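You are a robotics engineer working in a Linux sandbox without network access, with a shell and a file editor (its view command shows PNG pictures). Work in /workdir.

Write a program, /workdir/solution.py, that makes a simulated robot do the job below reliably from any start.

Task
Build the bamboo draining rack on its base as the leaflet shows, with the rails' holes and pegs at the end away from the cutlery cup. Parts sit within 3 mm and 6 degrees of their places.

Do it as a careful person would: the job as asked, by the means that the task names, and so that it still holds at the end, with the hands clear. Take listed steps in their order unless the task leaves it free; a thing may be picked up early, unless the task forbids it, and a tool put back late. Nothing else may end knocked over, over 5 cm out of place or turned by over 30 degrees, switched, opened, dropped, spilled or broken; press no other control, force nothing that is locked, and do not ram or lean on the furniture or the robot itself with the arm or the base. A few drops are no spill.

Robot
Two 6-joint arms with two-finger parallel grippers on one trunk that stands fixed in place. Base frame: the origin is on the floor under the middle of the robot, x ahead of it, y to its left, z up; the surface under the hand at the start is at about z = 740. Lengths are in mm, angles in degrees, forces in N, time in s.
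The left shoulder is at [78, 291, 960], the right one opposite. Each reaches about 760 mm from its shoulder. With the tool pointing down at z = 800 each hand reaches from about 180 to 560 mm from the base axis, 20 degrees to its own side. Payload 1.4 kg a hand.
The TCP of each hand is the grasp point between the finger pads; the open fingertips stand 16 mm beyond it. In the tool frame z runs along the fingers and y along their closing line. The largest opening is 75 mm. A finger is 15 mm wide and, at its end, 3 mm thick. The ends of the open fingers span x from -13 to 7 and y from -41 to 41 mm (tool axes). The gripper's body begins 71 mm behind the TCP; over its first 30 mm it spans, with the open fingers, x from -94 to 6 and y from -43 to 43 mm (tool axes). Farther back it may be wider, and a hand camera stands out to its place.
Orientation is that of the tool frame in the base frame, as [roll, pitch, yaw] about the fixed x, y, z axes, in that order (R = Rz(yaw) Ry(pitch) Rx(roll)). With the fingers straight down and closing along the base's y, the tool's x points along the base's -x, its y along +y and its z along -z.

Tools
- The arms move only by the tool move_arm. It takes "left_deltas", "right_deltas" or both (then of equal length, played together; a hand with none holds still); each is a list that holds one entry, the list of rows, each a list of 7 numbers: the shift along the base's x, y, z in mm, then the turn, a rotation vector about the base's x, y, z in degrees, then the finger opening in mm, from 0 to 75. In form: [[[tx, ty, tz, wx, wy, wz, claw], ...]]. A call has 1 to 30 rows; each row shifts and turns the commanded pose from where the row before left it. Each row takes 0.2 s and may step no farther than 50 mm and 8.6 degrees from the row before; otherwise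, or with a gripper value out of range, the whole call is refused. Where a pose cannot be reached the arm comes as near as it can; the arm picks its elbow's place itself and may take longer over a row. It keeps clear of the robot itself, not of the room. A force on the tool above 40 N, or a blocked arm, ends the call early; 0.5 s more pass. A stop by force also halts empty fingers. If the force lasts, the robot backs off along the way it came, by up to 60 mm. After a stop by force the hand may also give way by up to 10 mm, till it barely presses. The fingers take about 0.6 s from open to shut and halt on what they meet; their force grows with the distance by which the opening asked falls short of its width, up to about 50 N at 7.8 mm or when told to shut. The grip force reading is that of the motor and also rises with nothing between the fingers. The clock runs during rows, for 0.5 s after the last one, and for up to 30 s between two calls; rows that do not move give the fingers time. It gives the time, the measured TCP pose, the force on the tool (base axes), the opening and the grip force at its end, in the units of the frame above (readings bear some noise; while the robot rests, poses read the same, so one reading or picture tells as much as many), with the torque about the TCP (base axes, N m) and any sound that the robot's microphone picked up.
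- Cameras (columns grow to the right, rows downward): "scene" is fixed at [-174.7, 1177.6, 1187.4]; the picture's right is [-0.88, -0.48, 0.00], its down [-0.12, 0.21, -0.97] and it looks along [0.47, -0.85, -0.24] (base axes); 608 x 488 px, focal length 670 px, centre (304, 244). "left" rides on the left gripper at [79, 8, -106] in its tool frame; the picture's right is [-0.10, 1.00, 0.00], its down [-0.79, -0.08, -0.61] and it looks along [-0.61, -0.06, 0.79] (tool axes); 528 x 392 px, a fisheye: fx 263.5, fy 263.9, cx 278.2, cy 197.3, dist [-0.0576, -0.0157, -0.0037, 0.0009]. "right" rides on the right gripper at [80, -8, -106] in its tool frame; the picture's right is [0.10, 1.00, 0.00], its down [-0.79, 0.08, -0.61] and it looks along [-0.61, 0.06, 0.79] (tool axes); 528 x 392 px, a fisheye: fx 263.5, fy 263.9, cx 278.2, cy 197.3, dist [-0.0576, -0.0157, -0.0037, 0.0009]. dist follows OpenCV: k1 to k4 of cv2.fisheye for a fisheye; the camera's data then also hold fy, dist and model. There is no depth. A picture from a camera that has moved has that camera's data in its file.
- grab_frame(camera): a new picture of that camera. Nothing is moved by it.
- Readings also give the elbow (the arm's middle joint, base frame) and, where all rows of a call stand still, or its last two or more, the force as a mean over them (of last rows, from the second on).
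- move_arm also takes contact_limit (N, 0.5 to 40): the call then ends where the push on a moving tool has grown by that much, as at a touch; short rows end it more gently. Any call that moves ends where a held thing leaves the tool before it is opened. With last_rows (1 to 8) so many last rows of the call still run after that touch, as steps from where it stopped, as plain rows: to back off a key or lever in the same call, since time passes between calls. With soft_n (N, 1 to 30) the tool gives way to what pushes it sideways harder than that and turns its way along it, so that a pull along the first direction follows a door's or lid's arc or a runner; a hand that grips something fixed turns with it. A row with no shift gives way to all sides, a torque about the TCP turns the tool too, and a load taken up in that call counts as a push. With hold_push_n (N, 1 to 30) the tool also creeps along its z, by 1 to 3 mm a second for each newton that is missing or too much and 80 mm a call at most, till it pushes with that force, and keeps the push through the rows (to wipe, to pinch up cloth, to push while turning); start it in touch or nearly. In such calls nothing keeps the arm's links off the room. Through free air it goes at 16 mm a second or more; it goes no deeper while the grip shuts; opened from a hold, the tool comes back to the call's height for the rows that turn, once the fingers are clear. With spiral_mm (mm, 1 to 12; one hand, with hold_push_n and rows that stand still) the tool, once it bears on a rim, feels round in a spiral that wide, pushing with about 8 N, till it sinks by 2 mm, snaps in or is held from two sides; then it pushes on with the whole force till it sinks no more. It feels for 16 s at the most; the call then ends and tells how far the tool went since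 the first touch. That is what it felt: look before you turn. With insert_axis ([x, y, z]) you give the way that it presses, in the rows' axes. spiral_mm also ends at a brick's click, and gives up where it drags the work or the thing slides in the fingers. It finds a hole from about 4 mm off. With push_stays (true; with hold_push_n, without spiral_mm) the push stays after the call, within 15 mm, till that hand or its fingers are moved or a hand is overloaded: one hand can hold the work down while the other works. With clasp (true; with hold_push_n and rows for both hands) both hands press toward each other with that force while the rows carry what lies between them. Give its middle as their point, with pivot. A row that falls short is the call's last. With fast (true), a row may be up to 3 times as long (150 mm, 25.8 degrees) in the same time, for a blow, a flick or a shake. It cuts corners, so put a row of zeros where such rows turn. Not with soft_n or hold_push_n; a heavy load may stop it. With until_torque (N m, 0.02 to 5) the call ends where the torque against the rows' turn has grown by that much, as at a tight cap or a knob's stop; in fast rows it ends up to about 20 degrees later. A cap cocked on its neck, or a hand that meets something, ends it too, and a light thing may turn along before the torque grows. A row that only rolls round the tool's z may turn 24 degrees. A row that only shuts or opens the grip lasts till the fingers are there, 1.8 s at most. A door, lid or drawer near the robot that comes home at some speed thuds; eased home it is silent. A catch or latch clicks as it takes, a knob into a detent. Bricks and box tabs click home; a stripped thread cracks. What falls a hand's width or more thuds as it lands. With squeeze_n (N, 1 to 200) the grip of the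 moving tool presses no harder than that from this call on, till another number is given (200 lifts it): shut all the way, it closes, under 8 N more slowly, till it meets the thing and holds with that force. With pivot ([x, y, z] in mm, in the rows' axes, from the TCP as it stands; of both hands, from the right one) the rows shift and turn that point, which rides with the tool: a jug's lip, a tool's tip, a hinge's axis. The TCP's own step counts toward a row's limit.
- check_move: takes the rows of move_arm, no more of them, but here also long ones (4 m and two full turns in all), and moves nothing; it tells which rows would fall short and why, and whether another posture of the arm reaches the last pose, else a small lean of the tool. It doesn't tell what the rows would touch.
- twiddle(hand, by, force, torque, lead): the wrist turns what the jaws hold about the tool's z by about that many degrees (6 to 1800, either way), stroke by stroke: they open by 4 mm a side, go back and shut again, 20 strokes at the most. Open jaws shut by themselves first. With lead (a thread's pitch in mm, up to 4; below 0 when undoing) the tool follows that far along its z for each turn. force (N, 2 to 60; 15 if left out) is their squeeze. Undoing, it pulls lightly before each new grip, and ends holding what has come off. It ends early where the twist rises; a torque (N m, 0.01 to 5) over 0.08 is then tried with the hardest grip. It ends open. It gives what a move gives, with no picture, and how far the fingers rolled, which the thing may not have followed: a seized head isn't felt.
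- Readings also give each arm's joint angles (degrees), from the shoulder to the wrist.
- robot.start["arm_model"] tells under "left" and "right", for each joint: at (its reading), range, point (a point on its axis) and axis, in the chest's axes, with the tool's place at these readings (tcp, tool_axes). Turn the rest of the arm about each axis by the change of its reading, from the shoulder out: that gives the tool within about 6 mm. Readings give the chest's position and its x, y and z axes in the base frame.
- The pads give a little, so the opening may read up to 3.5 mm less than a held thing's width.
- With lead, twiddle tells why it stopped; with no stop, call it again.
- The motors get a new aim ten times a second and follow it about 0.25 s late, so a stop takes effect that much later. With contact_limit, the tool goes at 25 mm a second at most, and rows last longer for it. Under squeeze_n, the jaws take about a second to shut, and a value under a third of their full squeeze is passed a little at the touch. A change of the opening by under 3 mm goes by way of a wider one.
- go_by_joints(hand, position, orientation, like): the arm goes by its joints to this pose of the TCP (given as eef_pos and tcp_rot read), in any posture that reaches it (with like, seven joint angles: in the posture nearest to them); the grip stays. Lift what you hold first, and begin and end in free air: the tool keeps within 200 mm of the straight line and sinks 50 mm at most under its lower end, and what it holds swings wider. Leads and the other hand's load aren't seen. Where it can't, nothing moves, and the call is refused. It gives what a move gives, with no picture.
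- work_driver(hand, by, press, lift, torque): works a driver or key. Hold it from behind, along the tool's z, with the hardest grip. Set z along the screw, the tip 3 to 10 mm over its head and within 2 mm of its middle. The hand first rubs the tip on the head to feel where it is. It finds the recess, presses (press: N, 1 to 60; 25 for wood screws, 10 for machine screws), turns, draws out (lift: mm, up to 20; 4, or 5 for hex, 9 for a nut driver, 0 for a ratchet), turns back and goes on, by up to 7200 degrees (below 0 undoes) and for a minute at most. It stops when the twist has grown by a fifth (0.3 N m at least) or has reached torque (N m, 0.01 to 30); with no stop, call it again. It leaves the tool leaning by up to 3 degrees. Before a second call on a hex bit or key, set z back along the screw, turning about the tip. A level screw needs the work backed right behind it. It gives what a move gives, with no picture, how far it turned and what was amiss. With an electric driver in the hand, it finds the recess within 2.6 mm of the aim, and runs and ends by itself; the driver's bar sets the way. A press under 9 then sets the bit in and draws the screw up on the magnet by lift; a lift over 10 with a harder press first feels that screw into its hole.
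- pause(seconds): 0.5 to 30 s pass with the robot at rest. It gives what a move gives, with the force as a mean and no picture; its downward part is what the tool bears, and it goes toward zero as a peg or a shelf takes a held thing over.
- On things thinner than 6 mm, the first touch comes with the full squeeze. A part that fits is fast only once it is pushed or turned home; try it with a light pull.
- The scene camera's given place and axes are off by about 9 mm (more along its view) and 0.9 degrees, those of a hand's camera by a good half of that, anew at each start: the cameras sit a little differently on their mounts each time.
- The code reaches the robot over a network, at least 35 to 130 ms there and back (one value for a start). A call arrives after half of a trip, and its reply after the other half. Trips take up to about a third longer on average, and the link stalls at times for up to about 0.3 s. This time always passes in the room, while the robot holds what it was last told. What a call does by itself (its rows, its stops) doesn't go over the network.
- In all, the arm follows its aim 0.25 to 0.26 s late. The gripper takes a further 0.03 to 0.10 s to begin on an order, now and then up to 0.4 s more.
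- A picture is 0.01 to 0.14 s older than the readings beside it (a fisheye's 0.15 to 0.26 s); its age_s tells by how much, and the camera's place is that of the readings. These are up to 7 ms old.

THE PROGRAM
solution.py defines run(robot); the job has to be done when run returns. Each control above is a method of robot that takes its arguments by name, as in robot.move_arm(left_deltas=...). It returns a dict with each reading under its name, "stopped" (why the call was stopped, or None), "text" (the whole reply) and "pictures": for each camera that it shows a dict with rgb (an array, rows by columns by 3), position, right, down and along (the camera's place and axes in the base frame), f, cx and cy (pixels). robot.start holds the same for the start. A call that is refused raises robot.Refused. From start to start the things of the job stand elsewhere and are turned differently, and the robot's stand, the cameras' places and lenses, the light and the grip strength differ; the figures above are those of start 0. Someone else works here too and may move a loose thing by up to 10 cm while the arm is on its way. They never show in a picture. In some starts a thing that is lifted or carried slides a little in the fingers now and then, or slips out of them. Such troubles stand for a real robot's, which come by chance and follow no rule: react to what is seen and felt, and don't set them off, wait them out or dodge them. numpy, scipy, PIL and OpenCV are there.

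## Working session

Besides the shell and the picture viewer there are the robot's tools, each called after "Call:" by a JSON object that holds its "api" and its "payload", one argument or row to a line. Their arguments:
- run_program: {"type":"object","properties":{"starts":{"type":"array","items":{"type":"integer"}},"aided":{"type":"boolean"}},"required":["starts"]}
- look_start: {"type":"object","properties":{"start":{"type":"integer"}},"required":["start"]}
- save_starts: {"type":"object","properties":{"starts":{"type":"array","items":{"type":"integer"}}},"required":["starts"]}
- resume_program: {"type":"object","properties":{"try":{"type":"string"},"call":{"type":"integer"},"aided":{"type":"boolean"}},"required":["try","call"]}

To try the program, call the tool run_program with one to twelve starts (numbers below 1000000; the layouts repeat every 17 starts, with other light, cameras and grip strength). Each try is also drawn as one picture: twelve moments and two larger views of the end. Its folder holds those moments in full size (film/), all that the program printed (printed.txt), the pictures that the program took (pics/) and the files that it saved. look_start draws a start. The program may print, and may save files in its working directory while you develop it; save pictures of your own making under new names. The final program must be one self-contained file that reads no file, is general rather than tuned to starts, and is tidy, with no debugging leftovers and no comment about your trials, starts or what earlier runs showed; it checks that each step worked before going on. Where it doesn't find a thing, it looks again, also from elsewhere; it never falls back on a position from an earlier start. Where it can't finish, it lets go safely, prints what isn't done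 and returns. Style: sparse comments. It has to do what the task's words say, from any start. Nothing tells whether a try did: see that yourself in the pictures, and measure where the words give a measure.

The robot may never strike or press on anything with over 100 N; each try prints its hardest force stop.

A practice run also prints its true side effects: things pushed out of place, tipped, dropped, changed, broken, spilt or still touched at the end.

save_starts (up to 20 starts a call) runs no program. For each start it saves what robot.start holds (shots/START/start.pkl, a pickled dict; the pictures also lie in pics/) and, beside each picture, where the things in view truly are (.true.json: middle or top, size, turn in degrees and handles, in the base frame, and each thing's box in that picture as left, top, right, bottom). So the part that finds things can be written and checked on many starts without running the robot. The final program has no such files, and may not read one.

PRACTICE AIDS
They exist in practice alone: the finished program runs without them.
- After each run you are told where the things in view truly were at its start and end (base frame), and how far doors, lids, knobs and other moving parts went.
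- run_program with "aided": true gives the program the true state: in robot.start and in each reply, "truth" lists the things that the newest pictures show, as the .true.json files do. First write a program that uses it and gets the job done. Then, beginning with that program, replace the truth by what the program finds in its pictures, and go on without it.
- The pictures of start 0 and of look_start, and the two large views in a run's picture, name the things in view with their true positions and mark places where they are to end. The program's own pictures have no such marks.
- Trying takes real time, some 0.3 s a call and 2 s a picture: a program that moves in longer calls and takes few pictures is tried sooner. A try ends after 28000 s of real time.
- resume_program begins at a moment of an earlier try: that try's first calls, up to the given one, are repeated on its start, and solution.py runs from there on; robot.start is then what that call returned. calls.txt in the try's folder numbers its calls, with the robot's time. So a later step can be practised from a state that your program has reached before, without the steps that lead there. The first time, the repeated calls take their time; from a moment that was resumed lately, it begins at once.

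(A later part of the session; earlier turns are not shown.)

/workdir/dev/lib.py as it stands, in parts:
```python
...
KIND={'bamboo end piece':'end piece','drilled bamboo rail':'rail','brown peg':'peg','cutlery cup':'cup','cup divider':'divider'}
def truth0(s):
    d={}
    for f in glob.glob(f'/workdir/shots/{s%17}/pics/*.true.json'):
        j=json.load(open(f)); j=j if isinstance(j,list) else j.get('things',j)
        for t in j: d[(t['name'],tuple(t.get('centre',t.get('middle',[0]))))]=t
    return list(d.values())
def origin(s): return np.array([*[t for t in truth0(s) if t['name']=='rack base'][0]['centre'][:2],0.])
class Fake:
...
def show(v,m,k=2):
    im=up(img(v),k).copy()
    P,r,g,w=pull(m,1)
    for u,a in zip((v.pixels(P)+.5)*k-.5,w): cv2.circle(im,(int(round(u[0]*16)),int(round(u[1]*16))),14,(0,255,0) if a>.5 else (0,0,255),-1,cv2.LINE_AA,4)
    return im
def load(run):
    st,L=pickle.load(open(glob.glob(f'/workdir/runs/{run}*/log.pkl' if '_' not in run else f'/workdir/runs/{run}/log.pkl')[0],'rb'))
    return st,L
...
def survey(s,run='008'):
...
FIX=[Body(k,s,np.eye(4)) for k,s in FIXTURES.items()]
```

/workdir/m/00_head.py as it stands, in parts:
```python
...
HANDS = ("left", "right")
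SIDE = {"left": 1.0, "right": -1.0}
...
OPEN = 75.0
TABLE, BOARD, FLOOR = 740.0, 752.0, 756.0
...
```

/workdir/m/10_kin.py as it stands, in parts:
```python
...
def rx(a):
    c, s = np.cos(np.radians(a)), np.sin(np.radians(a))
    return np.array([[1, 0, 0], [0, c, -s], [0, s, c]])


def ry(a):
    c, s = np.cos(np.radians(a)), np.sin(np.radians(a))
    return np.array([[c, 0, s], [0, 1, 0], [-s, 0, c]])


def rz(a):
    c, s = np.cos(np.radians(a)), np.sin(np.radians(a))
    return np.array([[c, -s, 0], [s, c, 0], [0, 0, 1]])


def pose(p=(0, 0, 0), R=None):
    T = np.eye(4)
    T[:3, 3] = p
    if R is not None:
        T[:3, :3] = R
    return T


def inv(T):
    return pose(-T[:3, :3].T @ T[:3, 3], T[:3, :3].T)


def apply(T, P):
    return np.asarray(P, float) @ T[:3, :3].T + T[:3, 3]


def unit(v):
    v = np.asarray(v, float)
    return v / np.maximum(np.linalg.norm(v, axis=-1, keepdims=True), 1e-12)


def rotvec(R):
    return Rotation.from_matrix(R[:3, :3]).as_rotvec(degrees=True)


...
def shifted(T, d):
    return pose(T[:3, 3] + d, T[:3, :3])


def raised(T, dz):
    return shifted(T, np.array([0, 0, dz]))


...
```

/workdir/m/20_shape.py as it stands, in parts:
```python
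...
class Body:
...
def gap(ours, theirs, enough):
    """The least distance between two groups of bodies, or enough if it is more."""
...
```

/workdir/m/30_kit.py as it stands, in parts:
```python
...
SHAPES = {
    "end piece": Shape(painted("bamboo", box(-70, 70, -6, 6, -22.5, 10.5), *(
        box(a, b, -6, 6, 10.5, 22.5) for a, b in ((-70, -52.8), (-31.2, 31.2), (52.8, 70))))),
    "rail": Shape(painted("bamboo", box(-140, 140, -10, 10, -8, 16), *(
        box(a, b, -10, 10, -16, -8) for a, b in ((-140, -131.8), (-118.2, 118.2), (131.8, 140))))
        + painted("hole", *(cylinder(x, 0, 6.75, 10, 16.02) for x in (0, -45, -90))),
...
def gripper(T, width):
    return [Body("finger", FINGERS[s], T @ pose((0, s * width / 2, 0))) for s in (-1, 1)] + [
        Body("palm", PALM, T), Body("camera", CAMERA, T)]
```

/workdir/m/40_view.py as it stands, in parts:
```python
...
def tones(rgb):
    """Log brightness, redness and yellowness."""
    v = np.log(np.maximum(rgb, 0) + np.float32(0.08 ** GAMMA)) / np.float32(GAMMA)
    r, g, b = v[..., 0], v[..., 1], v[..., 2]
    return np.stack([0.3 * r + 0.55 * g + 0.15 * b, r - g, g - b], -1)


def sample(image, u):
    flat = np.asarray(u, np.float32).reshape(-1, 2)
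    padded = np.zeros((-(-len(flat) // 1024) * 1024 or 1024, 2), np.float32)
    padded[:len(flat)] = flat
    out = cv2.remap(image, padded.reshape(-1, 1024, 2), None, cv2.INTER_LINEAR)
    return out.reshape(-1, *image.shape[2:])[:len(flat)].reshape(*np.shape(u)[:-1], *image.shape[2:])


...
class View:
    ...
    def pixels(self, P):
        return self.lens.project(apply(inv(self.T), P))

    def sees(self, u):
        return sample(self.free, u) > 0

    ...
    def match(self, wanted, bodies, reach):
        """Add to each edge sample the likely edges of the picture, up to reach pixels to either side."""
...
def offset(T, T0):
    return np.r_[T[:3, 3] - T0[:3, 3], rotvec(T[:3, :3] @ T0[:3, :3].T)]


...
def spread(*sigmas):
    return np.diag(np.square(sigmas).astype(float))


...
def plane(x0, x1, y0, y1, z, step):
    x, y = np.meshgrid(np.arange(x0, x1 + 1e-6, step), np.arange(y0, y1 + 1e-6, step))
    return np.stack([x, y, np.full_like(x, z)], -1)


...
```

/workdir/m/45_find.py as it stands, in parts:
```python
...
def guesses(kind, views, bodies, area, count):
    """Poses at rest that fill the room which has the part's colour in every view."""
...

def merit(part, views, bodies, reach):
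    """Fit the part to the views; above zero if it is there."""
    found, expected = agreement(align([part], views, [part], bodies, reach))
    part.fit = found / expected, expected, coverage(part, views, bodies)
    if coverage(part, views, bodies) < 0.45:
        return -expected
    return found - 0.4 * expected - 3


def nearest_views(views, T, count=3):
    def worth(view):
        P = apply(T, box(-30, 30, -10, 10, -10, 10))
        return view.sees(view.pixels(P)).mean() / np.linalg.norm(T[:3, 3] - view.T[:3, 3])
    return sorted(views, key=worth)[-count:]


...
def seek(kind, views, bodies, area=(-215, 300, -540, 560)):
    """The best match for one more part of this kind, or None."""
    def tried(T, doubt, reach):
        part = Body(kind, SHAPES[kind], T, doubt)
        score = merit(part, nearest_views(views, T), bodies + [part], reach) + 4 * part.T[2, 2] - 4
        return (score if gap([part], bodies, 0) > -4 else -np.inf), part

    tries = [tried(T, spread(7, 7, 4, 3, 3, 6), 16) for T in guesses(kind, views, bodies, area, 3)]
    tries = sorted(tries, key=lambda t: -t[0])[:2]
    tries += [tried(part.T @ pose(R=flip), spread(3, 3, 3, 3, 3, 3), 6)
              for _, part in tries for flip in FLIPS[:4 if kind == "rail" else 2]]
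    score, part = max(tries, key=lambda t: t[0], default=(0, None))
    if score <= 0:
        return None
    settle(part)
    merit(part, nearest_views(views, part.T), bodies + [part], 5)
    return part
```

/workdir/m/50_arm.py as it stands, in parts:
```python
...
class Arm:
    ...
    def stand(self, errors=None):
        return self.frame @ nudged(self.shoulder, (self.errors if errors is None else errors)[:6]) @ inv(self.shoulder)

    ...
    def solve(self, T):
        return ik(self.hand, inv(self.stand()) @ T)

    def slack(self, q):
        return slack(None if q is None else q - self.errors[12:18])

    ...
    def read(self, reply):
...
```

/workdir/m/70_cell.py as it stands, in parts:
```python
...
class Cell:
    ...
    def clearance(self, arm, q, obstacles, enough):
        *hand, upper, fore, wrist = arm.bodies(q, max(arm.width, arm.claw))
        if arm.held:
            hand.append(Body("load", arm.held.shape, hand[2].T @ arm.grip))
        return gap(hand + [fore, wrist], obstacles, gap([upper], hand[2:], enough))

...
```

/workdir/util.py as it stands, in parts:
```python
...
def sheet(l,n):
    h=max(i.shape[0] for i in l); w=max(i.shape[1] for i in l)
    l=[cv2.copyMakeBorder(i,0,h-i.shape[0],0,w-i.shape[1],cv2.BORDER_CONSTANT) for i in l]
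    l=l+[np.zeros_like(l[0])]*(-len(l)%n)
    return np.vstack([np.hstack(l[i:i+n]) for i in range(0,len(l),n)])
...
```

```bash
cd /workdir && cat m/50_arm.py m/70_cell.py dev/survey1.py dev/hooks.py
```

```text
# ---------------------------------------------------------------- the arms

# What an arm's readings leave out, as typical values and their spreads.
ERRORS = {
    "stand": ((0, 0, 0, 0, 0, 0), (20, 20, 5, 0.7, 0.7, 3)),
    "mount": ((0, 0, 0, 0, 0, 0), (5, 5, 5, 0.35, 0.35, 0.35)),
    "zero": ((0, 0, 0, 0, 0, 0), (0.1, 1.5, 1.5, 2, 2, 2)),
    "sag": ((0, 0, 0, 0.7, 0, 0), (0.01, 0.2, 0.2, 0.7, 0.7, 0.01)),
    "play": ((-0.17, -0.07, -0.01, -0.08, -0.07, -0.04), (0.1, 0.05, 0.05, 0.1, 0.1, 0.1)),
    "scale": ((0, 0, 0, 0, 0, 0), (0.5, 0.5, 0.5, 0.7, 0.7, 0.7)),
    "local": ((0, 0, 0, 0, 0, 0), (0.05, 0.05, 0.05, 0.1, 0.1, 0.1)),
}
TYPICAL, UNSURE = (np.array([v[i] for v in ERRORS.values()], float).ravel() for i in range(2))
MOUNT, LOCAL = slice(6, 12), slice(36, 42)
Q_MIDDLE = np.array([0.0, 40.0, 80.0, 60.0, 90.0, 0.0])


def loads(hand, q):
    """The torque of the arm's weight on each joint."""
    T, points, axes = chain(hand, q)
    centres = np.vstack([(points[1:4] + points[2:5]) / 2, points[4], apply(T, (-44, 0, -90))])
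    arms = centres[:, None] - points
    carried = np.tri(5, 6, 1) * np.array([1.3, 1.0, 0.45, 0.4, 0.7])[:, None]
    return 9.81e-3 * (carried * (arms[..., 0] * axes[:, 1] - arms[..., 1] * axes[:, 0])).sum(0)


def reading(reply, hand):
    return pose(reply[hand + "_eef_pos"], Rotation.from_euler("xyz", reply[hand + "_tcp_rot"], True).as_matrix())


def stride(A, B):
    """The step from A to B, as a share of the longest row."""
    d = offset(B, A)
    return max(np.linalg.norm(d[:3]) / 48.0, np.linalg.norm(d[3:]) / 8.3)


class Arm:
    """One arm. Its pictures teach it where its hand truly is."""

    def __init__(self, robot, hand):
        self.robot, self.hand = robot, hand
        pic = robot.start["pictures"].get(hand) or robot.grab_frame(camera=hand)["pictures"][hand]
        self.lens, self.white = Lens(pic), whiteness(pic["rgb"])
        self.aim = reading(robot.start, hand)
        axes = Rotation.from_matrix(np.c_[pic["right"], pic["down"], pic["along"]]).as_matrix()
        self.given_mount = inv(self.aim) @ pose(pic["position"], axes)
        self.shoulder, self.frame = pose((60, 300 * SIDE[hand], 960)), np.eye(4)
        self.errors, self.doubt = TYPICAL.copy(), np.diag(UNSURE ** 2)
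        self.q, self.lean = ik(hand, self.aim), np.zeros(6)
        self.width = robot.start[hand + "_gripper_width"]
        self.claw = min(self.width, OPEN)
        self.held, self.grip = None, None

    def stand(self, errors=None):
        return self.frame @ nudged(self.shoulder, (self.errors if errors is None else errors)[:6]) @ inv(self.shoulder)

    def mount(self, errors=None):
        return nudged(self.given_mount, (self.errors if errors is None else errors)[MOUNT])

    def skew(self, q, lean, errors=None):
        """True joint angles less their readings."""
        zero, sag, play, scale, local = (self.errors if errors is None else errors)[12:].reshape(5, 6)
        return zero + sag * loads(self.hand, q) + play * lean + scale * np.radians(q - Q_MIDDLE) + local

    def joints(self, errors=None):
        return self.q + self.skew(self.q, self.lean, errors)

    def tcp(self, errors=None):
        return self.stand(errors) @ fk(self.hand, self.joints(errors))

    def camera(self, errors=None):
        return self.tcp(errors) @ self.mount(errors)

    def solve(self, T):
        return ik(self.hand, inv(self.stand()) @ T)

    def slack(self, q):
        return slack(None if q is None else q - self.errors[12:18])

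    def bodies(self, q, width):
        stand = self.stand()
        T, points, axes = chain(self.hand, q)
        links = [Body("link", shape, stand @ pose(p, np.c_[np.cross(axes[1], z), axes[1], z]))
                 for shape, p, z in zip(LINKS, points[1:], unit(np.diff(points[1:5], axis=0)))]
        return gripper(stand @ T, width) + links

    def picture(self):
        rgb = self.robot.grab_frame(camera=self.hand)["pictures"][self.hand]["rgb"]
        return View(rgb, self.lens, self.camera(), self.white)

    def find_mount(self, view):
        """Learn the camera's place from the fingers in its picture."""
        fingers, camera = gripper(np.eye(4), self.width)[:2], view.T
        view.T = self.given_mount
        m = view.outline(fingers, fingers)
        inward = m["across"] * np.where(m["paint"][1] > 0, 0.012, -0.012)[:, None]
        light = np.minimum(tones(view.rgb)[..., 0], -0.7)
        shifts = np.array(list(itertools.product(np.arange(-16, 17, 2.0), repeat=3)))
        outer, inner = (sample(light, view.pixels(m["P"] + s * inward - shifts[:, None])) for s in (-1, 1))
        view.T = shifted(view.T, shifts[(np.clip(outer - inner, -0.3, 0.3) @ m["weight"]).argmax()])
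        view.doubt = np.diag(UNSURE[MOUNT] ** 2)
        found, expected = agreement(align([view], [view], fingers, fingers, 6))
        if found > 0.5 * expected:
            self.errors[MOUNT] = offset(view.T, self.given_mount)
            self.doubt[MOUNT, MOUNT] = view.doubt + spread(0.3, 0.1, 0.3, 0, 0, 0)
        view.T = camera
        return found / expected

    def learn(self, view, loose, wanted, bodies):
        """Place the view by what it shows, and correct the arm's errors and the loose bodies by that."""
        camera, before = self.camera(), [(body.T, body.doubt) for body in loose]
        J = np.array([offset(self.camera(self.errors + d), camera) for d in 0.01 * np.eye(len(TYPICAL))]).T / 0.01
        doubt = J @ self.doubt @ J.T + spread(0.15, 0.15, 0.15, 0.03, 0.03, 0.03)
        blur = np.sqrt(sum(np.diag(d) @ (1, 1, 1, 20, 20, 20) for d in [doubt] + [body.doubt for body in loose]))
        view.T, view.doubt = camera, doubt
        matches = align([view] + loose, [view], wanted, bodies, np.clip(3 * blur, 6, 36))
        found, expected = agreement(matches)
        if found > 0.3 * expected:
            gain = self.doubt @ J.T @ np.linalg.inv(doubt)
            self.errors += gain @ offset(view.T, camera)
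            self.doubt -= gain @ (doubt - view.doubt) @ gain.T
        else:
            view.T = camera
            for body, state in zip(loose, before):
                body.T, body.doubt = state
        return matches

    def play(self, path, claw=None, rest=0, **options):
        """Go through these true joint angles, aiming past each by the joints' stiction."""
        self.claw = self.claw if claw is None else float(claw)
        aims, before, way = [self.aim], self.joints(), np.zeros(6)
        for q in path:
            way = np.clip((q - before) / 0.04, -1, 1)
            aim = fk(self.hand, q - self.skew(q - self.errors[12:18], way) + way * STICTION)
            last, n = aims[-1], int(stride(aims[-1], aim)) + 1
            aims += [nudged(last, offset(aim, last) * (k + 1) / n) for k in range(n)]
            before = q
        aims += [aims[-1]] * rest
        rows = [[*map(float, offset(b, a).round(5)), self.claw] for a, b in zip(aims, aims[1:])]
        for k in range(0, len(rows), 30):
            reply = self.robot.move_arm(**{self.hand + "_deltas": [rows[k:k + 30]]}, **options)
            if reply["stopped"]:
                break
        self.aim = reading(reply, self.hand) if reply["stopped"] else aims[-1]
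        self.read(reply)
        return not reply["stopped"]

    def read(self, reply):
        q = ik(self.hand, reading(reply, self.hand))
        q = np.delete(reply[self.hand + "_joint angles"], 2) if q is None else q
        keep = np.exp(-np.linalg.norm(q - self.q) / 25.0 - 0.02)
        self.errors[LOCAL] *= keep
        self.doubt[LOCAL] *= keep
        self.doubt[:, LOCAL] *= keep
        self.doubt[LOCAL, LOCAL] += (1 - keep ** 2) * np.diag(UNSURE[LOCAL] ** 2)
        aimed = ik(self.hand, self.aim)
        self.lean = np.zeros(6) if aimed is None else np.tanh(2.5 * (aimed - q) / STICTION)
        self.q, self.width = q, reply[self.hand + "_gripper_width"]

    def follow(self, path, speed=0.8, claw=None, rest=1):
        """Run along a path of joint angles, starting and ending gently."""
        path = np.array(path)
        poses = [fk(self.hand, q) for q in path]
        way = np.r_[0, np.cumsum([stride(a, b) + 1e-9 for a, b in zip(poses, poses[1:])])]
        n = int(way[-1] / speed) + 3
        pace = np.minimum(np.minimum(np.arange(n) + 1.0, n - np.arange(n) - 0.5), 2.2)
        marks = np.cumsum(pace) / pace.sum() * way[-1]
        return self.play(np.array([np.interp(marks, way, joint) for joint in path.T]).T, claw, rest)

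    def line(self, T):
        start = self.tcp()
        d = offset(T, start)
        path = [self.solve(nudged(start, d * t)) for t in np.linspace(0, 1, 3 + int(4 * stride(start, T)))]
        return [self.joints()] + [q for q in path[1:] if q is not None]

    def trim(self, q, gain=0.5):
        """After a free move to q, put part of what is left over down to the aim."""
        self.aim = nudged(self.aim, gain * offset(fk(self.hand, self.joints()), fk(self.hand, q)))


# ---------------------------------------------------------------- moving about and looking

class Trouble(Exception):
    pass


class Cell:
    """Both arms and what they know of the table."""

    def __init__(self, robot):
        self.arms = [Arm(robot, hand) for hand in HANDS]
        self.fixtures = [Body(kind, shape, np.eye(4)) for kind, shape in FIXTURES.items()]
        self.base, self.parts = self.fixtures[0], []
        self.base.doubt = spread(3, 3, 0.01, 0.01, 0.01, 1)

    def other(self, arm):
        return self.arms[arm is self.arms[0]]

    def obstacles(self, arm, *but):
        return [b for b in self.fixtures + self.parts if b not in but] + [
            Body("leaflet", LEAFLET, np.eye(4)), Body("stand", STAND, arm.stand())]

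    def clearance(self, arm, q, obstacles, enough):
        *hand, upper, fore, wrist = arm.bodies(q, max(arm.width, arm.claw))
        if arm.held:
            hand.append(Body("load", arm.held.shape, hand[2].T @ arm.grip))
        return gap(hand + [fore, wrist], obstacles, gap([upper], hand[2:], enough))

    def route(self, arm, goal):
        """A path of joint angles to the goal that keeps off everything known."""
        other, start = self.other(arm), arm.joints()
        obstacles = self.obstacles(arm, arm.held) + other.bodies(other.joints(), other.width)
        ends = np.array([self.clearance(arm, q, obstacles, 25) for q in (start, goal)])

        def lifted(q, z, inward):
            T = fk(arm.hand, q)
            T[:2, 3] += inward * (arm.shoulder[:2, 3] - T[:2, 3])
            return ik(arm.hand, raised(T, max(0, z - T[2, 3])))

        best = -np.inf, None
        for z, inward in [(0, 0)] + list(itertools.product(range(860, 1080, 35), (0, 0.12, 0.25, -0.15))):
            corners = [start, lifted(start, z, inward), lifted(goal, z, inward), goal]
            corners = [start] + [q for q in corners[1:3] if arm.slack(q) > 1] + [goal]
            path = np.vstack([start] + [np.linspace(a, b, 2 + int(np.abs((b - a) * (1, 1, 1, 0.6, 0.6, 0.4)).max() / 2))[1:]
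                                        for a, b in zip(corners, corners[1:])])
            way = np.r_[0, np.cumsum(np.abs(np.diff(path, axis=0)).max(1))]
            wanted = np.minimum(18, np.minimum(ends[0] + way, ends[1] + way[-1] - way) - 2)
            spare = 0
            for k in np.random.default_rng(0).permutation(len(path)):
                spare = min(spare, self.clearance(arm, path[k], obstacles, 20) - wanted[k])
                if spare <= max(best[0], -8):
                    break
            else:
                best = spare, path
                if spare == 0:
                    break
        return best[1]

    def travel(self, arm, T, claw=None):
        goal = arm.solve(T)
        path = None if arm.slack(goal) < 0 else self.route(arm, goal)
        if path is None:
            raise Trouble("no free way for the %s arm" % arm.hand)
        if not arm.follow(path, 0.6 if arm.held else 0.85, claw):
            raise Trouble("the %s arm was stopped on its way" % arm.hand)
        arm.trim(goal, 0.3)

    def park(self, arm):
        s = SIDE[arm.hand]
        T = arm.stand() @ tool((290, 390 * s, 985), 20 * s)
        if stride(arm.tcp(), T) > 1:
            self.travel(arm, T)

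    def snap(self, arm):
        view, other = arm.picture(), self.other(arm)
        view.free = view.without(gripper(arm.tcp(), arm.width)[:3] + other.bodies(other.joints(), other.width))
        return view

    def look(self, arm):
        view = self.snap(arm)
        view.balance()
        matches = arm.learn(view, [self.base], self.fixtures, self.fixtures + self.parts)
        view.fit = np.divide(*agreement(matches))
        return view

    def vantage(self, arm, point, distance, turn=0.0):
        """A free pose from which the camera has the point well in view."""
        other = self.other(arm)
        obstacles = self.obstacles(arm, arm.held) + other.bodies(other.joints(), other.width)
        dx, dy, _ = point - (arm.stand() @ arm.shoulder)[:3, 3]
        ahead = 0.6 * np.degrees(np.arctan2(dy, dx)) + turn
        for yaw, tilt in sorted(itertools.product((0, -20, 20, -45, 45, -80, 80), range(-20, 61, 10)),
                                key=lambda a: abs(a[0]) + abs(a[1] + 8)):
            T = tool(point, ahead + yaw, tilt) @ pose((0.31 * distance - 80, 0, 106 - 0.95 * distance))
            q = arm.solve(T)
            if arm.slack(q) > 4 and self.clearance(arm, q, obstacles, 30) >= 30:
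                return T
        return None

    def find_rack(self):
        """Find the base in both cameras and calibrate the arms on it."""
        for arm in self.arms:
            arm.find_mount(arm.picture())
        score, T = find_board([self.snap(arm) for arm in self.arms])
        for arm in self.arms:
            arm.frame = inv(T)
def run(robot):
    robot = Spy(robot)
    try:
        cell = Cell(robot); cell.find_rack()
        L, R = cell.arms
        cell.park(R)
        for arm, pts in ((L, ((-40, 40), (-40, 230), (-20, 400))), (R, ((-40, -60), (-80, -240), (-70, -430), (100, -440), (140, -300)))):
            for i, p in enumerate(pts):
                T = cell.vantage(arm, np.array([*p, 760.]), 310)
                if T is None: print("no vantage", p); continue
                cell.travel(arm, T, 0)
                if i == 0:
                    v = cell.snap(arm); v.T = inv(arm.frame) @ v.T
                    arm.frame = inv(find_board([v])[1])
                v = cell.look(arm); LOG[-1][2].update(T=v.T, q=arm.q, lean=arm.lean, free=v.free, hand=arm.hand, white=arm.white)
                print(round(v.fit, 2), end=' ')
            cell.park(arm)
        print(offset(cell.base.T, np.eye(4))[[0, 1, 5]])
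    finally:
        dump(robot)


import os as _os, pickle as _pickle, time as _time
np.set_printoptions(precision=2, suppress=True, linewidth=190)
cv2.setNumThreads(1)
LOG = []
class Spy:
    def __init__(self, robot):
        self.robot, self.start, self.Refused = robot, robot.start, robot.Refused
        self.last = robot.start; self.n = 0; self.truth = robot.start.get("truth")
    def __getattr__(self, name):
        def call(**k):
            r = getattr(self.robot, name)(**k)
            self.n += 1
            if name != "grab_frame": self.last = r
            else: self.truth = r.get("truth")
            if r.get("stopped"): print("STOP", self.n, r["stopped"])
            e = {a: b for a, b in r.items() if a != "pictures"}
            if name == "grab_frame":
                p = dict(r["pictures"][k["camera"]]); p["rgb"] = cv2.imencode(".png", p["rgb"])[1]; e["pic"] = p
            LOG.append((name, k, e))
            return r
        return call
def dump(robot):
    st = dict(robot.start); st["pictures"] = {h: dict(p) for h, p in st.get("pictures", {}).items()}
    _pickle.dump((st, LOG), open("log.pkl", "wb"))
    print("cpu %.0f s, sim %.0f s, calls %d" % (_time.process_time(), robot.last["time"], robot.n))
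```

```bash
cd /workdir && cat dev/lib.py t7.py util.py; ls runs; ls shots | head -30; cat dev/probe1.py
```

```text
import os,glob,sys,pickle,time,json
os.environ['OPENBLAS_NUM_THREADS']='1'
sys.path.insert(0,'/workdir')
for f in sorted(glob.glob('/workdir/m/*.py')): exec(compile(open(f).read(),f,'exec'))
from util import *
cv2.setNumThreads(1)
np.set_printoptions(precision=2,suppress=True,linewidth=190)
def campose(p):
    R=np.c_[p['right'],p['down'],p['along']]; u,_,v=np.linalg.svd(R); return pose(p['position'],u@v)
def rd(r,h): return pose(r[h+'_eef_pos'],Rotation.from_euler('xyz',r[h+'_tcp_rot'],degrees=True).as_matrix())
KIND={'bamboo end piece':'end piece','drilled bamboo rail':'rail','brown peg':'peg','cutlery cup':'cup','cup divider':'divider'}
def truth0(s):
    d={}
    for f in glob.glob(f'/workdir/shots/{s%17}/pics/*.true.json'):
        j=json.load(open(f)); j=j if isinstance(j,list) else j.get('things',j)
        for t in j: d[(t['name'],tuple(t.get('centre',t.get('middle',[0]))))]=t
    return list(d.values())
def origin(s): return np.array([*[t for t in truth0(s) if t['name']=='rack base'][0]['centre'][:2],0.])
class Fake:
    Refused=ValueError
    def __init__(s,st): s.start=st; s.T={h:rd(st,h) for h in HANDS}; s.r=dict(st); s.q={h:ik(h,s.T[h]) for h in HANDS}
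    def move_arm(s,**k):
        for h in HANDS:
            for r in k.get(h+'_deltas',[[]])[0]:
                assert np.linalg.norm(r[:3])<50 and np.linalg.norm(r[3:6])<8.6
                s.T[h]=nudged(s.T[h],np.array(r[:6])); q=ik(h,s.T[h]); s.q[h]=np.clip(s.q[h],q-STICTION,q+STICTION); T=fk(h,s.q[h])
                s.r.update({h+'_eef_pos':T[:3,3],h+'_tcp_rot':Rotation.from_matrix(T[:3,:3]).as_euler('xyz',True),h+'_gripper_width':r[6],'stopped':None,'time':s.r['time']+.2})
        s.r['time']+=.6
        return dict(s.r)
    def grab_frame(s,camera): return s.start
def img(v): return np.clip(v.rgb[...,::-1]**(1/GAMMA)*210,0,255).astype(np.uint8)
def show(v,m,k=2):
    im=up(img(v),k).copy()
    P,r,g,w=pull(m,1)
    for u,a in zip((v.pixels(P)+.5)*k-.5,w): cv2.circle(im,(int(round(u[0]*16)),int(round(u[1]*16))),14,(0,255,0) if a>.5 else (0,0,255),-1,cv2.LINE_AA,4)
    return im
def load(run):
    st,L=pickle.load(open(glob.glob(f'/workdir/runs/{run}*/log.pkl' if '_' not in run else f'/workdir/runs/{run}/log.pkl')[0],'rb'))
    return st,L
def rgbof(e): return cv2.imdecode(e['pic']['rgb'],1)
_LENS=[]
def survey(s,run='008'):
    st,L=load(f'{run}_start{s}'); V=[]
    for n,k,e in L:
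        if 'T' in e:
            if not _LENS: _LENS.append(Lens(st['pictures']['left']))
            v=View(rgbof(e),Lens(st['pictures'][e['hand']]) if abs(e['pic']['f']-_LENS[0].f[0])>.01 else _LENS[0],e['T'],e['white']); v.free=e['free']; v.balance(); V.append(v)
    B=[]
    for t in truth0(s):
        if t['name'] in KIND:
            k=KIND[t['name']]; B.append(Body(k,SHAPES[k],pose((*(t['centre']-origin(s))[:2],np.mean(t['foot_top_z'])),rz(t['yaw'])@rx(90 if t['tilt']>80 else 0)))); B[-1].tilt=t['tilt']
    return V,B
FIX=[Body(k,s,np.eye(4)) for k,s in FIXTURES.items()]
exec(open('dev/lib.py').read())
for s in map(int,sys.argv[1:]):
    V,B=survey(s); K=list(FIX); t=time.time(); o=[]
    for kind,Ts in HOLDERS.items():
        K+=[Body(kind,SHAPES[kind],T,spread(2,2,.5,2,2,2)) for T in Ts]
    for p in K[len(FIX):]: merit(p,nearest_views(V,p.T),K,6); o.append(p.fit)
    print(s,'holders',np.min(o,0))
    for kind in ('rail','rail','end piece','end piece','cup','end piece','cup'):
        p=seek(kind,V,K)
        if p is None: print('   none',kind,end=''); continue
        b=min((b for b in B if b.kind==kind),key=lambda b:np.linalg.norm(b.T[:3,3]-p.T[:3,3]))
        e=min((offset(p.T,b.T@pose(R=f)) for f in FLIPS[:1 if kind=='rail' else 4]),key=np.linalg.norm)
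        if kind=='cup' or np.abs(e).max()>1.3: print('  ',kind,np.round(e,1),np.array(p.fit),b.tilt,round(p.T[2,2],1))
        K.append(p)
    print(' t',round(time.time()-t))
import cv2,numpy as np
def sheet(l,n):
    h=max(i.shape[0] for i in l); w=max(i.shape[1] for i in l)
    l=[cv2.copyMakeBorder(i,0,h-i.shape[0],0,w-i.shape[1],cv2.BORDER_CONSTANT) for i in l]
    l=l+[np.zeros_like(l[0])]*(-len(l)%n)
    return np.vstack([np.hstack(l[i:i+n]) for i in range(0,len(l),n)])
def up(i,k): return cv2.resize(i,None,fx=k,fy=k,interpolation=cv2.INTER_CUBIC)
002_start2
003_start15
003_start2
004_start15
005_start15
006_start1
006_start10
006_start11
006_start12
006_start2
006_start3
006_start4
006_start5
006_start6
006_start7
006_start8
006_start9
007_start13
008_start18
008_start22
008_start23
008_start24
008_start25
008_start26
008_start27
008_start28
0
1
10
11
12
13
14
15
16
2
3
4
5
6
7
8
9
def run(robot):
    robot = Spy(robot)
    try:
        cell = Cell(robot); cell.find_rack()
        L, R = cell.arms
        cell.park(R)
        for arm, pts in ((L, ((-40, 40), (-20, 230), (0, 380))), (R, ((-40, -60), (-60, -240), (-60, -400), (120, -370)))):
            for i, p in enumerate(pts):
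                T = cell.vantage(arm, np.array([*p, 760.]), 310)
                if T is None: print("no vantage", p); continue
                cell.travel(arm, T, 75 if i == 0 else 30 if i == 1 else 0)
                v = cell.look(arm); LOG[-1][2].update(T=v.T, q=arm.q, lean=arm.lean)
                print(round(v.fit, 2), end=' ')
            cell.park(arm)
        arm = L
        cell.travel(arm, tool((0, 70, 820), -30, 0), 75)
        def note():
            v = cell.look(arm); LOG[-1][2].update(T=v.T, q=arm.q, lean=arm.lean, aim=arm.aim, probe=1)
        note()
        for s in [1] * 6 + [-1] * 12 + [1] * 12:
            q = ik(arm.hand, arm.aim) + s * STICTION * np.array([.6, .3, -.3, .3, .3, .3]); T = fk(arm.hand, q)
            r = robot.move_arm(left_deltas=[[[*map(float, offset(T, arm.aim)), 75], [0] * 6 + [75]]]); arm.aim = T; arm.read(r); note()
        arm.follow(arm.line(tool((-60, 40, 800), 0, 0)), claw=0); note()
        arm.follow(arm.line(tool((-60, 40, 776), 0, 0)), .3); note()
        for x in (-80, -100, -130):
            arm.follow(arm.line(tool((x, 40, 776), 0, 0)), .2); print(offset(arm.tcp(), tool((0, 0, 0))), robot.last["left_ft_force"]); arm.picture()
        arm.follow(arm.line(tool((-60, 40, 850), 0, 0)), .3)
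    finally:
        dump(robot)
```

View /workdir/start0/pics/000_scene.png

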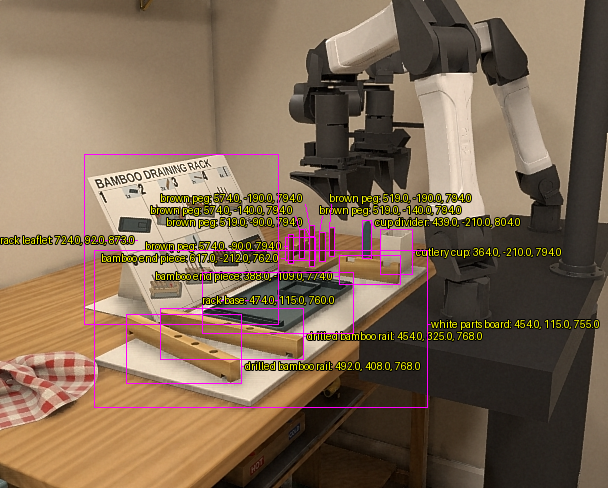

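```bash
cd /workdir && cat > t8.py <<'E'
exec(open('dev/lib.py').read())
ims=[]
for s in map(int,sys.argv[1:]):
    V,B=survey(s); K=list(FIX)+[b for b in B if b.kind!='cup']
    b=[b for b in B if b.kind=='cup'][0]
    print(s,'true',b.T[:3,3],rotvec(b.T))
    for T in guesses('cup',V,K,(-215,300,-540,560),3):
        p=Body('cup',SHAPES['cup'],T,spread(7,7,4,3,3,6)); sc=merit(p,nearest_views(V,T),K+[p],16)
        print('  ',T[:3,3],rotvec(T),round(sc),np.array(p.fit),offset(p.T,T))
    p=Body('cup',SHAPES['cup'],b.T,spread(1,1,1,1,1,1)); vs=nearest_views(V,b.T); sc=merit(p,vs,K+[p],4); print(' at truth',sc,p.fit)
    for v in vs:
        m=v.match([p],K+[p],3); u=v.pixels(b.T[:3,3]).astype(int)*2; im=cv2.copyMakeBorder(show(v,m),200,200,200,200,0); ims.append(im[u[1]+50:u[1]+350,u[0]+50:u[0]+350])
cv2.imwrite('v/a.png',sheet(ims,3))
E
python t8.py 26 28
```

```text
26 true [-110.  -325.   794.5] [  0.   0. -90.]
   [ -99.  -356.   794.5] [  0.     0.   148.57] -86 [  0.15 328.44   0.82] [ 6.98  8.59 -9.86 -1.98 -4.04  2.11]
   [201.  268.  782.5] [0. 0. 0.] -33 [  0.23 177.73   1.  ] [ 1.33 -5.5  -0.51  7.45  3.5   3.81]
   [197.  260.  782.5] [ 0.    0.   22.86] -34 [  0.23 180.34   1.  ] [  4.44   3.26   0.48   7.37   4.09 -15.63]
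   [197. 256. 766.] [67.29 72.3  72.3 ] -46 [  0.17 188.28   0.95] [ -7.16  -0.8   -3.27  -4.59 -14.31   7.16]
   [297. 288. 766.] [67.29 72.3  72.3 ] -18 [ 0.23 93.54  1.  ] [-12.55  13.31  -2.97   2.15  -4.7   14.55]
   [193. 252. 766.] [90.  0.  0.] -41 [  0.23 220.86   0.99] [ 5.79 -1.99  2.84 -0.29 -0.31 -0.21]
   [289. 300. 775.] [-7.39 89.78  7.39] -18 [ 0.23 85.38  1.  ] [-18.89   2.56 -10.32   3.05  -6.37   9.42]
   [ 241. -108.  775.] [ 0. 90.  0.] -26 [  0.26 166.96   0.88] [-29.26   8.5   -0.22  -1.79  -0.49   1.21]
   [209. 272. 775.] [-14.77  89.12  14.77] -33 [  0.24 185.58   1.  ] [  0.16  -5.31   0.01  -1.08  -1.61 -16.65]
 at truth 57.36113837291856 (np.float64(0.5772439251179474), np.float64(340.5540603591976), np.float32(0.8375688))
28 true [-110.  -325.   794.5] [  0.   0. -90.]
   [-103.  -352.   794.5] [0. 0. 0.] -84 [  0.14 309.01   0.88] [  0.57  -1.29 -11.52  -6.09  -0.02  -0.76]
   [ -99.  -348.   794.5] [  0.   0. 160.] -55 [  0.24 336.03   0.84] [-2.45 10.01 -4.71 -4.93  1.03 18.42]
   [-103.  -348.   794.5] [ 0.    0.   45.71] -91 [  0.14 338.5    0.86] [ 4.38  9.03 -7.17 -1.56 -8.82 10.69]
   [205. 112. 766.] [67.29 72.3  72.3 ] -31 [  0.25 185.48   0.79] [-18.17  -3.65  -1.68  -0.08  -6.63   0.75]
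   [241. 116. 766.] [67.29 72.3  72.3 ] -37 [  0.22 186.57   0.99] [ 0.16 -1.23  8.47 -2.75  4.93  1.72]
   [253. 116. 766.] [67.29 72.3  72.3 ] -41 [  0.2  183.85   0.99] [-7.2  -0.17  7.42 -0.24  7.17  1.14]
   [ -95. -356.  787.] [-126.69    1.3   126.69] -36 [  0.29 297.72   0.85] [-1.49 13.97 -9.13 14.47  2.01 -4.52]
   [ -91. -352.  787.] [-14.77  89.12  14.77] -55 [  0.19 245.67   0.73] [-0.9  -9.52  0.99  3.07 -0.19 -9.2 ]
   [209. 120. 775.] [-7.39 89.78  7.39] -30 [  0.26 190.46   0.98] [ 2.62  0.12  3.69  0.52 -1.25 -4.57]
 at truth 35.293053868778244 (np.float64(0.5366690105632521), np.float64(280.18827173008435), np.float32(0.8897395))
```

View /workdir/v/a.png

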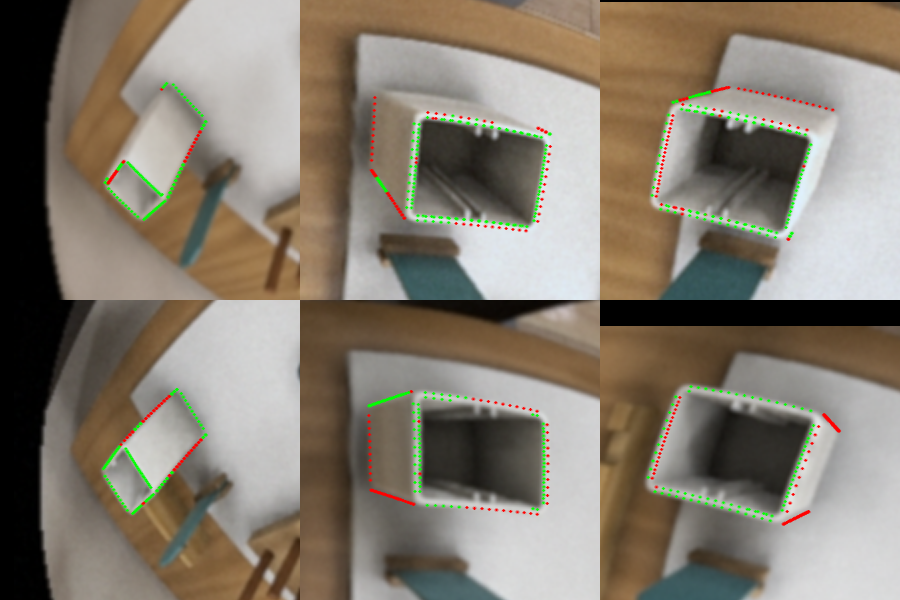

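```bash
cd /workdir && python - <<'E'
s=open('m/45_find.py').read()
s=s.replace('''def merit(part''','''def rims(views, area):
    """Poses of upright cups whose rims lie on bright lines of the pictures."""
    half, local, found = SHAPES["cup"].half, plane(-48, 48, -48, 48, 0, 2.0), []
    for ground in (BOARD, TABLE):
        grid, lines, count = plane(*area, ground + 2 * half[2], 2.0), 0, 0
        for view in views:
            u = view.pixels(grid)
            light, seen = tones(sample(view.rgb, u))[..., 0], ndimage.minimum_filter(view.sees(u), 5)
            lines, count = lines + np.minimum(light - ndimage.grey_opening(light, 5), 0.25) * seen, count + seen
        lines, best = np.pad(lines / np.maximum(count, 2), 24).astype(np.float32), (-np.inf, None)
        for yaw in range(0, 180, 6):
            outward = (np.abs(local @ rz(yaw)) - half)[..., :2].max(-1) + 1.2
            stencil = np.exp(-(outward / 2) ** 2) - 0.4 * np.exp(-(outward / 5) ** 2)
            _, score, _, (i, j) = cv2.minMaxLoc(cv2.matchTemplate(lines, stencil.astype(np.float32), cv2.TM_CCORR))
            if score > best[0]:
                best = score, pose((*grid[j, i, :2], ground + half[2]), rz(yaw))
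        found.append(best[1])
    return found


def merit(part''')
s=s.replace('''    tries = [tried(T, spread(7, 7, 4, 3, 3, 6), 16) for T in guesses(kind, views, bodies, area, 3)]
''','''    tries = [tried(T, spread(7, 7, 4, 3, 3, 6), 16) for T in guesses(kind, views, bodies, area, 3)]
    tries += [tried(T, spread(3, 3, 1, 1, 1, 3), 6) for T in (rims(views, area) if kind == "cup" else ())]
''')
open('m/45_find.py','w').write(s)
E
python t7.py 26 28 24 25 | cut -c1-150
```

```text
26 holders [ 0.67 62.1   0.57]
   cup [-0.3  0.  -0.1  0.   0.1  0.3] [  0.59 331.44   0.84] 0 1.0
   none end piece   cup [-0.3  0.2 -0.1  0.1  0.1  0.1] [  0.6  279.24   0.82] 0 1.0
 t 22
28 holders [ 0.59 49.32  0.48]
   rail [ 0.1 -0.2  0.9 -5.9 -0.9  0.2] [  0.74 211.51   0.91] 5 1.0
   cup [-0.5 -0.  -0.   0.  -0.1  0. ] [  0.53 284.71   0.89] 0 1.0
   none end piece   cup [-0.3  0.1  0.1 -0.  -0.  -0.2] [  0.48 199.69   0.86] 0 1.0
 t 18
24 holders [ 0.6  48.36  0.6 ]
   end piece [ 1.1 -1.4 -0.   0.   0.1 -0.4] [  0.59 210.59   0.98] 90 -0.0
   cup [-0.1 -0.  -0.  -0.  -0.1  0.1] [  0.57 346.95   0.94] 0 1.0
   none end piece   cup [ 0.  -0.   0.  -0.  -0.   0.2] [  0.64 164.74   0.93] 0 1.0
 t 21
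25 holders [ 0.66 64.01  0.59]
   end piece [ 0.6 -1.4 -0.4 -0.8  7.2  0.2] [  0.57 188.06   0.8 ] 7 1.0
   cup [ 0.2  0.  -0.2 -0.  -0.1 -0.1] [  0.66 341.92   0.9 ] 0 1.0
   none end piece   cup [ 0.1  0.1 -0.1 -0.  -0.1 -0.1] [  0.66 261.86   0.91] 0 1.0
 t 20
```

```bash
cd /workdir && cat > m/60_grasp.py <<'E'


# ---------------------------------------------------------------- places and grasps

class Place:
    """Where a part belongs on the base, and how far it goes in."""

    def __init__(self, name, kind, T, depth):
        self.name, self.kind, self.T, self.depth = name, kind, T, depth


STEPS = [
    [Place(side + " end piece", "end piece", pose((0, 125 * SIDE[side], FLOOR + 22.5)), 12) for side in HANDS],
    [Place(side + " rail", "rail", pose((x, 0, FLOOR + 41), rz(-90)), 20) for side, x in (("far", 42), ("near", -42))],
    *([Place("%s peg %d" % (side, k + 1), "peg", pose((x, 90 - 45 * k, FLOOR + 79.5)), 20)]
      for side, x in (("far", 42), ("near", -42)) for k in range(3)),
    [Place("cup", "cup", pose((0, -68, FLOOR + 42.5), rz(90)), 10)],
    [Place("divider", "divider", pose((0, -68, FLOOR + 54.8)), 83)],
]
TWINS = {kind: [pose(R=rz(a)) for a in range(0, 360, {"rail": 360, "peg": 15}.get(kind, 180))] for kind in SHAPES}

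# The turn that takes y to the closing line, the width, the points held, how far the fingertips pass them, a cost.
PINCHES = {
    "end piece": [(rx(0), 12, [(x, 0, z) for x in (0, -20, 20) for z in (5, -5)], 8, 0),
                  (rx(90), 45, [(x, 0, 0) for x in (0, -20, 20, -61, 61)], 4, 3)],
    "rail": [(rz(a), 20, [(x, 0, 0) for x in (0, -22, 22, -45, 45, -68, 68)], 8, 0) for a in (0, 180)]
    + [(rx(a), 32, [(x, 0, 0) for x in (-22, 22, 45, -68, 68)], 7, 3) for a in (90, -90)],
    "peg": [(rx(0), 12, [(0, 0, 27), (0, 0, -27)], 9, 0), (rx(0), 12, [(0, 0, z) for z in (0, 27, -27)], 0, 6),
            (rx(0), 12, [(0, 0, z) for z in (0, 27, -27)], 4.5, 4)],
    "cup": [(rx(0), 52, [(x, 0, z) for x in (0, -18, 18) for z in (29, 0, -25)], 8, 0),
            (rz(90), 2.3, [(-33.9, 0, 32), (33.9, 0, 32)], 8, 3), (rz(90), 70, [(0, 0, 29), (0, 0, -25)], 8, 12)],
    "divider": [(rx(0), 3, [(0, 0, z) for z in (42, 0, -30)], 7, 0),
                (rz(90), 45, [(0, 0, z) for z in (0, -25)], 1, 6)],
}


class Grasp:
    """A pose of the tool in a part's frame."""

    def __init__(self, T, width, cost):
        self.T, self.width, self.cost = T, width, cost
        self.opening = min(width + 20, OPEN)


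def grasps(kind):
    part, found = [Body(kind, SHAPES[kind], np.eye(4))], []
    for turn, width, points, beyond, cost in PINCHES[kind]:
        for point, tilt in itertools.product(points, range(-180, 180, 10)):
            T = pose(point, turn @ ry(180 - tilt)) @ pose((0, 0, beyond - 16))
            if gap(gripper(T, width + 14), part, 6) > 5:
                found.append(Grasp(T, width, cost + 0.05 * np.linalg.norm(point)))
    return found


def upward(T):
    """The steepest way along the fingers' pads."""
    return unit((0, 0, 1) - T[2, 1] * T[:3, 1])


def hover(T, part):
    """The pose above T in which the fingers are clear of the part."""
    top = apply(part.T, part.shape.points)[:, 2].max()
    return shifted(T, upward(T) * np.clip(top + 32 - T[2, 3], 30, 70))


def strain(arm, q):
    """The cost of a posture that is near the joints' limits or stretched out."""
    room = arm.slack(q)
    return np.inf if room < 3 else 0.4 * max(0, 12 - room) + 0.2 * max(0, 50 - q[2]) + 0.1 * max(0, abs(q[4] - 90) - 50)
E
cat > m/75_plan.py <<'E'


# ---------------------------------------------------------------- planning

class Hold:
    """An arm with a grasp on a part that is at T."""

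    def __init__(self, arm, grasp, T, cost):
        self.arm, self.grasp, self.T, self.cost = arm, grasp, T, cost


class Planner(Cell):
    def __init__(self, robot):
        super().__init__(robot)
        self.grasps = {kind: grasps(kind) for kind in SHAPES}

    def holds(self, part, T, rise):
        """For each arm and grasp, the best way to hold the part at T and to raise it from there."""
        found, ground = {}, [b for b in self.fixtures if b.kind in ("table", "board", "base")]
        there = Body(part.kind, part.shape, T)
        for arm, grasp in itertools.product(self.arms, self.grasps[part.kind]):
            obstacles, choices = self.obstacles(arm, part, *ground), []
            for twin in TWINS[part.kind]:
                at = T @ twin @ grasp.T
                if at[2, 2] < -0.2 and abs(at[2, 1]) < 0.8 and strain(arm, arm.solve(at)) < np.inf:
                    qs = [arm.solve(U) for U in (at, hover(at, there), raised(at, rise))]
                    choices.append((max(strain(arm, q) for q in qs) + 4 * (1 + at[2, 2]), T @ twin, qs))
            best = np.inf
            for cost, U, qs in sorted(choices, key=lambda c: c[0]):
                if cost >= best:
                    break
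                low, high = (arm.bodies(q, grasp.opening) for q in qs[:2])
                room = min(gap(low[:2] + high[:2], obstacles, 12), gap(low[2:4] + high[2:4] + low[5:], obstacles + ground, 17) - 5)
                if room > 1.5 and gap(low[:2], ground, 1) > 0.2 and cost + 36 / room - 3 < best:
                    best = cost + 36 / room - 3
                    found[arm, grasp] = Hold(arm, grasp, U, best + grasp.cost / 2)
        return found

    def meeting(self, part, giver, taker):
        """Holds of both arms on the part in the air, or None."""
        best = np.inf, None
        for twin in TWINS[part.kind][::6 if part.kind == "peg" else 1]:
            tools = [giver.grasp.T, twin @ taker.grasp.T]
            hands = [gripper(T, h.grasp.opening) + gripper(T, h.grasp.width)[:2] + gripper(T @ BACK, h.grasp.opening)
                     for T, h in zip(tools, (giver, taker))]
            if gap(hands[0], hands[1], 15) < 12:
                continue
            choices = []
            for spot, R in itertools.product(MEETING_SPOTS, ATTITUDES):
                T = giver.arm.stand() @ pose(spot, R) @ inv(tools[0])
                qs = [taker.arm.solve(T @ tools[1])]
                if strain(taker.arm, qs[0]) < 3:
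                    qs += [taker.arm.solve(T @ tools[1] @ BACK)] + [giver.arm.solve(T @ tools[0] @ B) for B in (np.eye(4), BACK)]
                    arms = [taker.arm] * 2 + [giver.arm] * 2
                    choices.append((max(map(strain, arms, qs)) + 0.02 * (spot[2] - 860) + 0.005 * abs(qs[0][5])
                                    + 0.005 * abs(qs[2][5]), T, list(zip(arms, qs))))
            for cost, T, postures in sorted(choices, key=lambda c: c[0])[:60]:
                if cost >= best[0]:
                    break
                bodies = [arm.bodies(q, OPEN) for arm, q in postures]
                if (gap([Body("load", part.shape, T)], self.obstacles(giver.arm, part), 25) >= 25
                        and all(self.clearance(arm, q, self.obstacles(arm, part), 25) >= 25 for arm, q in postures)
                        and gap(bodies[0][2:] + bodies[1][2:], bodies[2][2:], 25) >= 25):
                    best = cost, (Hold(giver.arm, giver.grasp, T, cost), Hold(taker.arm, taker.grasp, T @ twin, cost))
        return best[1]

    def plan(self, parts, places):
        """The part, the place, and the holds from the pick through any meetings to the place."""
        jobs = []
        for part in parts:
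            picks = self.holds(part, part.T, 35)
            jobs += [(part, place, picks, self.holds(part, self.seat(place), place.depth + 15)) for place in places]
        direct = [(picks[k].cost + puts[k].cost, part, place, [picks[k], puts[k]])
                  for part, place, picks, puts in jobs for k in picks if k in puts]
        if direct:
            return min(direct, key=lambda d: d[0])[1:]
        pairs = [(pick.cost + put.cost, part, place, pick, put) for part, place, picks, puts in jobs
                 for pick in picks.values() for put in puts.values() if pick.arm is not put.arm]
        for _, part, place, pick, put in sorted(pairs, key=lambda p: p[0])[:2000]:
            both = self.meeting(part, pick, put)
            if both:
                return part, place, [pick, *both, put]
        return None


BACK = pose((0, 0, -45))
MEETING_SPOTS = [(x, y, z) for x, y in ((330, 0), (420, -60), (420, 60)) for z in (870, 950)]
ATTITUDES = [R for R in Rotation.random(700, random_state=1).as_matrix() if R[2, 2] < 0.2 and R[0, 2] > -0.4]
E
cat > t9.py <<'E'
exec(open('dev/lib.py').read())
def setup(s,cls=Planner):
    st=pickle.load(open(f'shots/{s}/start.pkl','rb')); c=cls(Fake(st))
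    for a in c.arms: a.frame=pose(-origin(s))
    for t in truth0(s):
        if t['name'] in KIND:
            k=KIND[t['name']]; c.parts.append(Body(k,SHAPES[k],pose((*(t['centre']-origin(s))[:2],np.mean(t['foot_top_z'])),rz(t['yaw'])@rx(90 if t['tilt']>80 else 0))))
    return c
def desc(h):
    T=h.T@h.grasp.T; return '%s t%d y%d c%.0f'%(h.arm.hand[0],np.degrees(np.arctan2(-T[2,0],-T[2,2])),np.degrees(np.arctan2(-T[0,1],T[1,1])),h.cost)
if __name__=='__main__':
  Planner.seat=lambda s,p:p.T
  for s in map(int,sys.argv[1:]):
    c=setup(s); print('==',s,origin(s)[:2]); t=time.time()
    for step in STEPS:
        parts=[p for p in c.parts if p.kind==step[0].kind and not p.place]
        if len(step)==2:
            for p in parts:
                pk=c.holds(p,p.T,35); o=[]
                for pl in step:
                    pt=c.holds(p,pl.T,pl.depth+15); d=[(pk[k].cost+pt[k].cost,pk[k],pt[k]) for k in pk if k in pt]
                    if d: _,a,b=min(d,key=lambda x:x[0]); o.append(desc(a)+' > '+desc(b)+' x%d'%a.grasp.T[0,3])
                    else: o.append('-')
                print('  ',p.kind[0],len(pk),' | '.join(o))
            for p,pl in zip(parts,step): p.T,p.place=pl.T,pl
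        else:
            r=c.plan(parts,step)
            if r is None: print('NONE',step[0].name); r=parts[0],step[0],[]
            p,pl,hs=r; p.T,p.place=pl.T,pl; print('  '+p.kind[0],'>'.join(map(desc,hs)),end=';')
    print(' t',round(time.time()-t))
E
python t9.py 0 3
```

```text
== 0 [474. 115.]
   e 78 l t20 y1 c0 > l t20 y0 c0 x-2 | r t20 y1 c0 > r t20 y0 c0 x-2
   e 0 - | -
   r 47 l t9 y0 c0 > l t9 y-90 c0 x-1 | l t0 y0 c0 > l t0 y-90 c0 x0
   r 41 l t9 y-14 c0 > l t9 y-90 c0 x-1 | l t0 y-14 c0 > l t0 y-90 c0 x0
  p l t40 y-59 c2>l t40 y0 c2;  p r t50 y14 c2>r t50 y45 c2;  p l t50 y-30 c2>l t50 y0 c2;  p r t50 y-14 c2>r t50 y29 c2;  p r t40 y90 c2>r t40 y29 c2;  p r t29 y-45 c1>r t29 y59 c1;  c r t20 y0 c3>r t20 y0 c3;  d r t40 y90 c2>r t40 y0 c2; t 58
== 3 [424.  65.]
   e 70 l t9 y-74 c0 > l t9 y0 c0 x-1 | r t0 y106 c0 > r t0 y0 c0 x0
   e 24 - | -
   r 49 l t0 y0 c0 > l t0 y-90 c0 x0 | l t0 y0 c0 > l t0 y-90 c0 x0
   r 45 l t-10 y-9 c1 > l t-10 y90 c1 x-46 | l t-10 y-9 c2 > l t-10 y90 c2 x-69
  p l t40 y-75 c2>l t40 y0 c2;  p r t40 y90 c2>r t40 y14 c2;  p r t29 y90 c1>r t29 y14 c1;  p r t29 y90 c1>r t29 y45 c1;  p r t-19 y90 c1>r t-19 y165 c1;  p r t-10 y90 c1>r t-10 y-59 c1;  c r t0 y-90 c1>r t0 y90 c3;  d r t20 y-90 c1>r t20 y0 c1; t 69
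```

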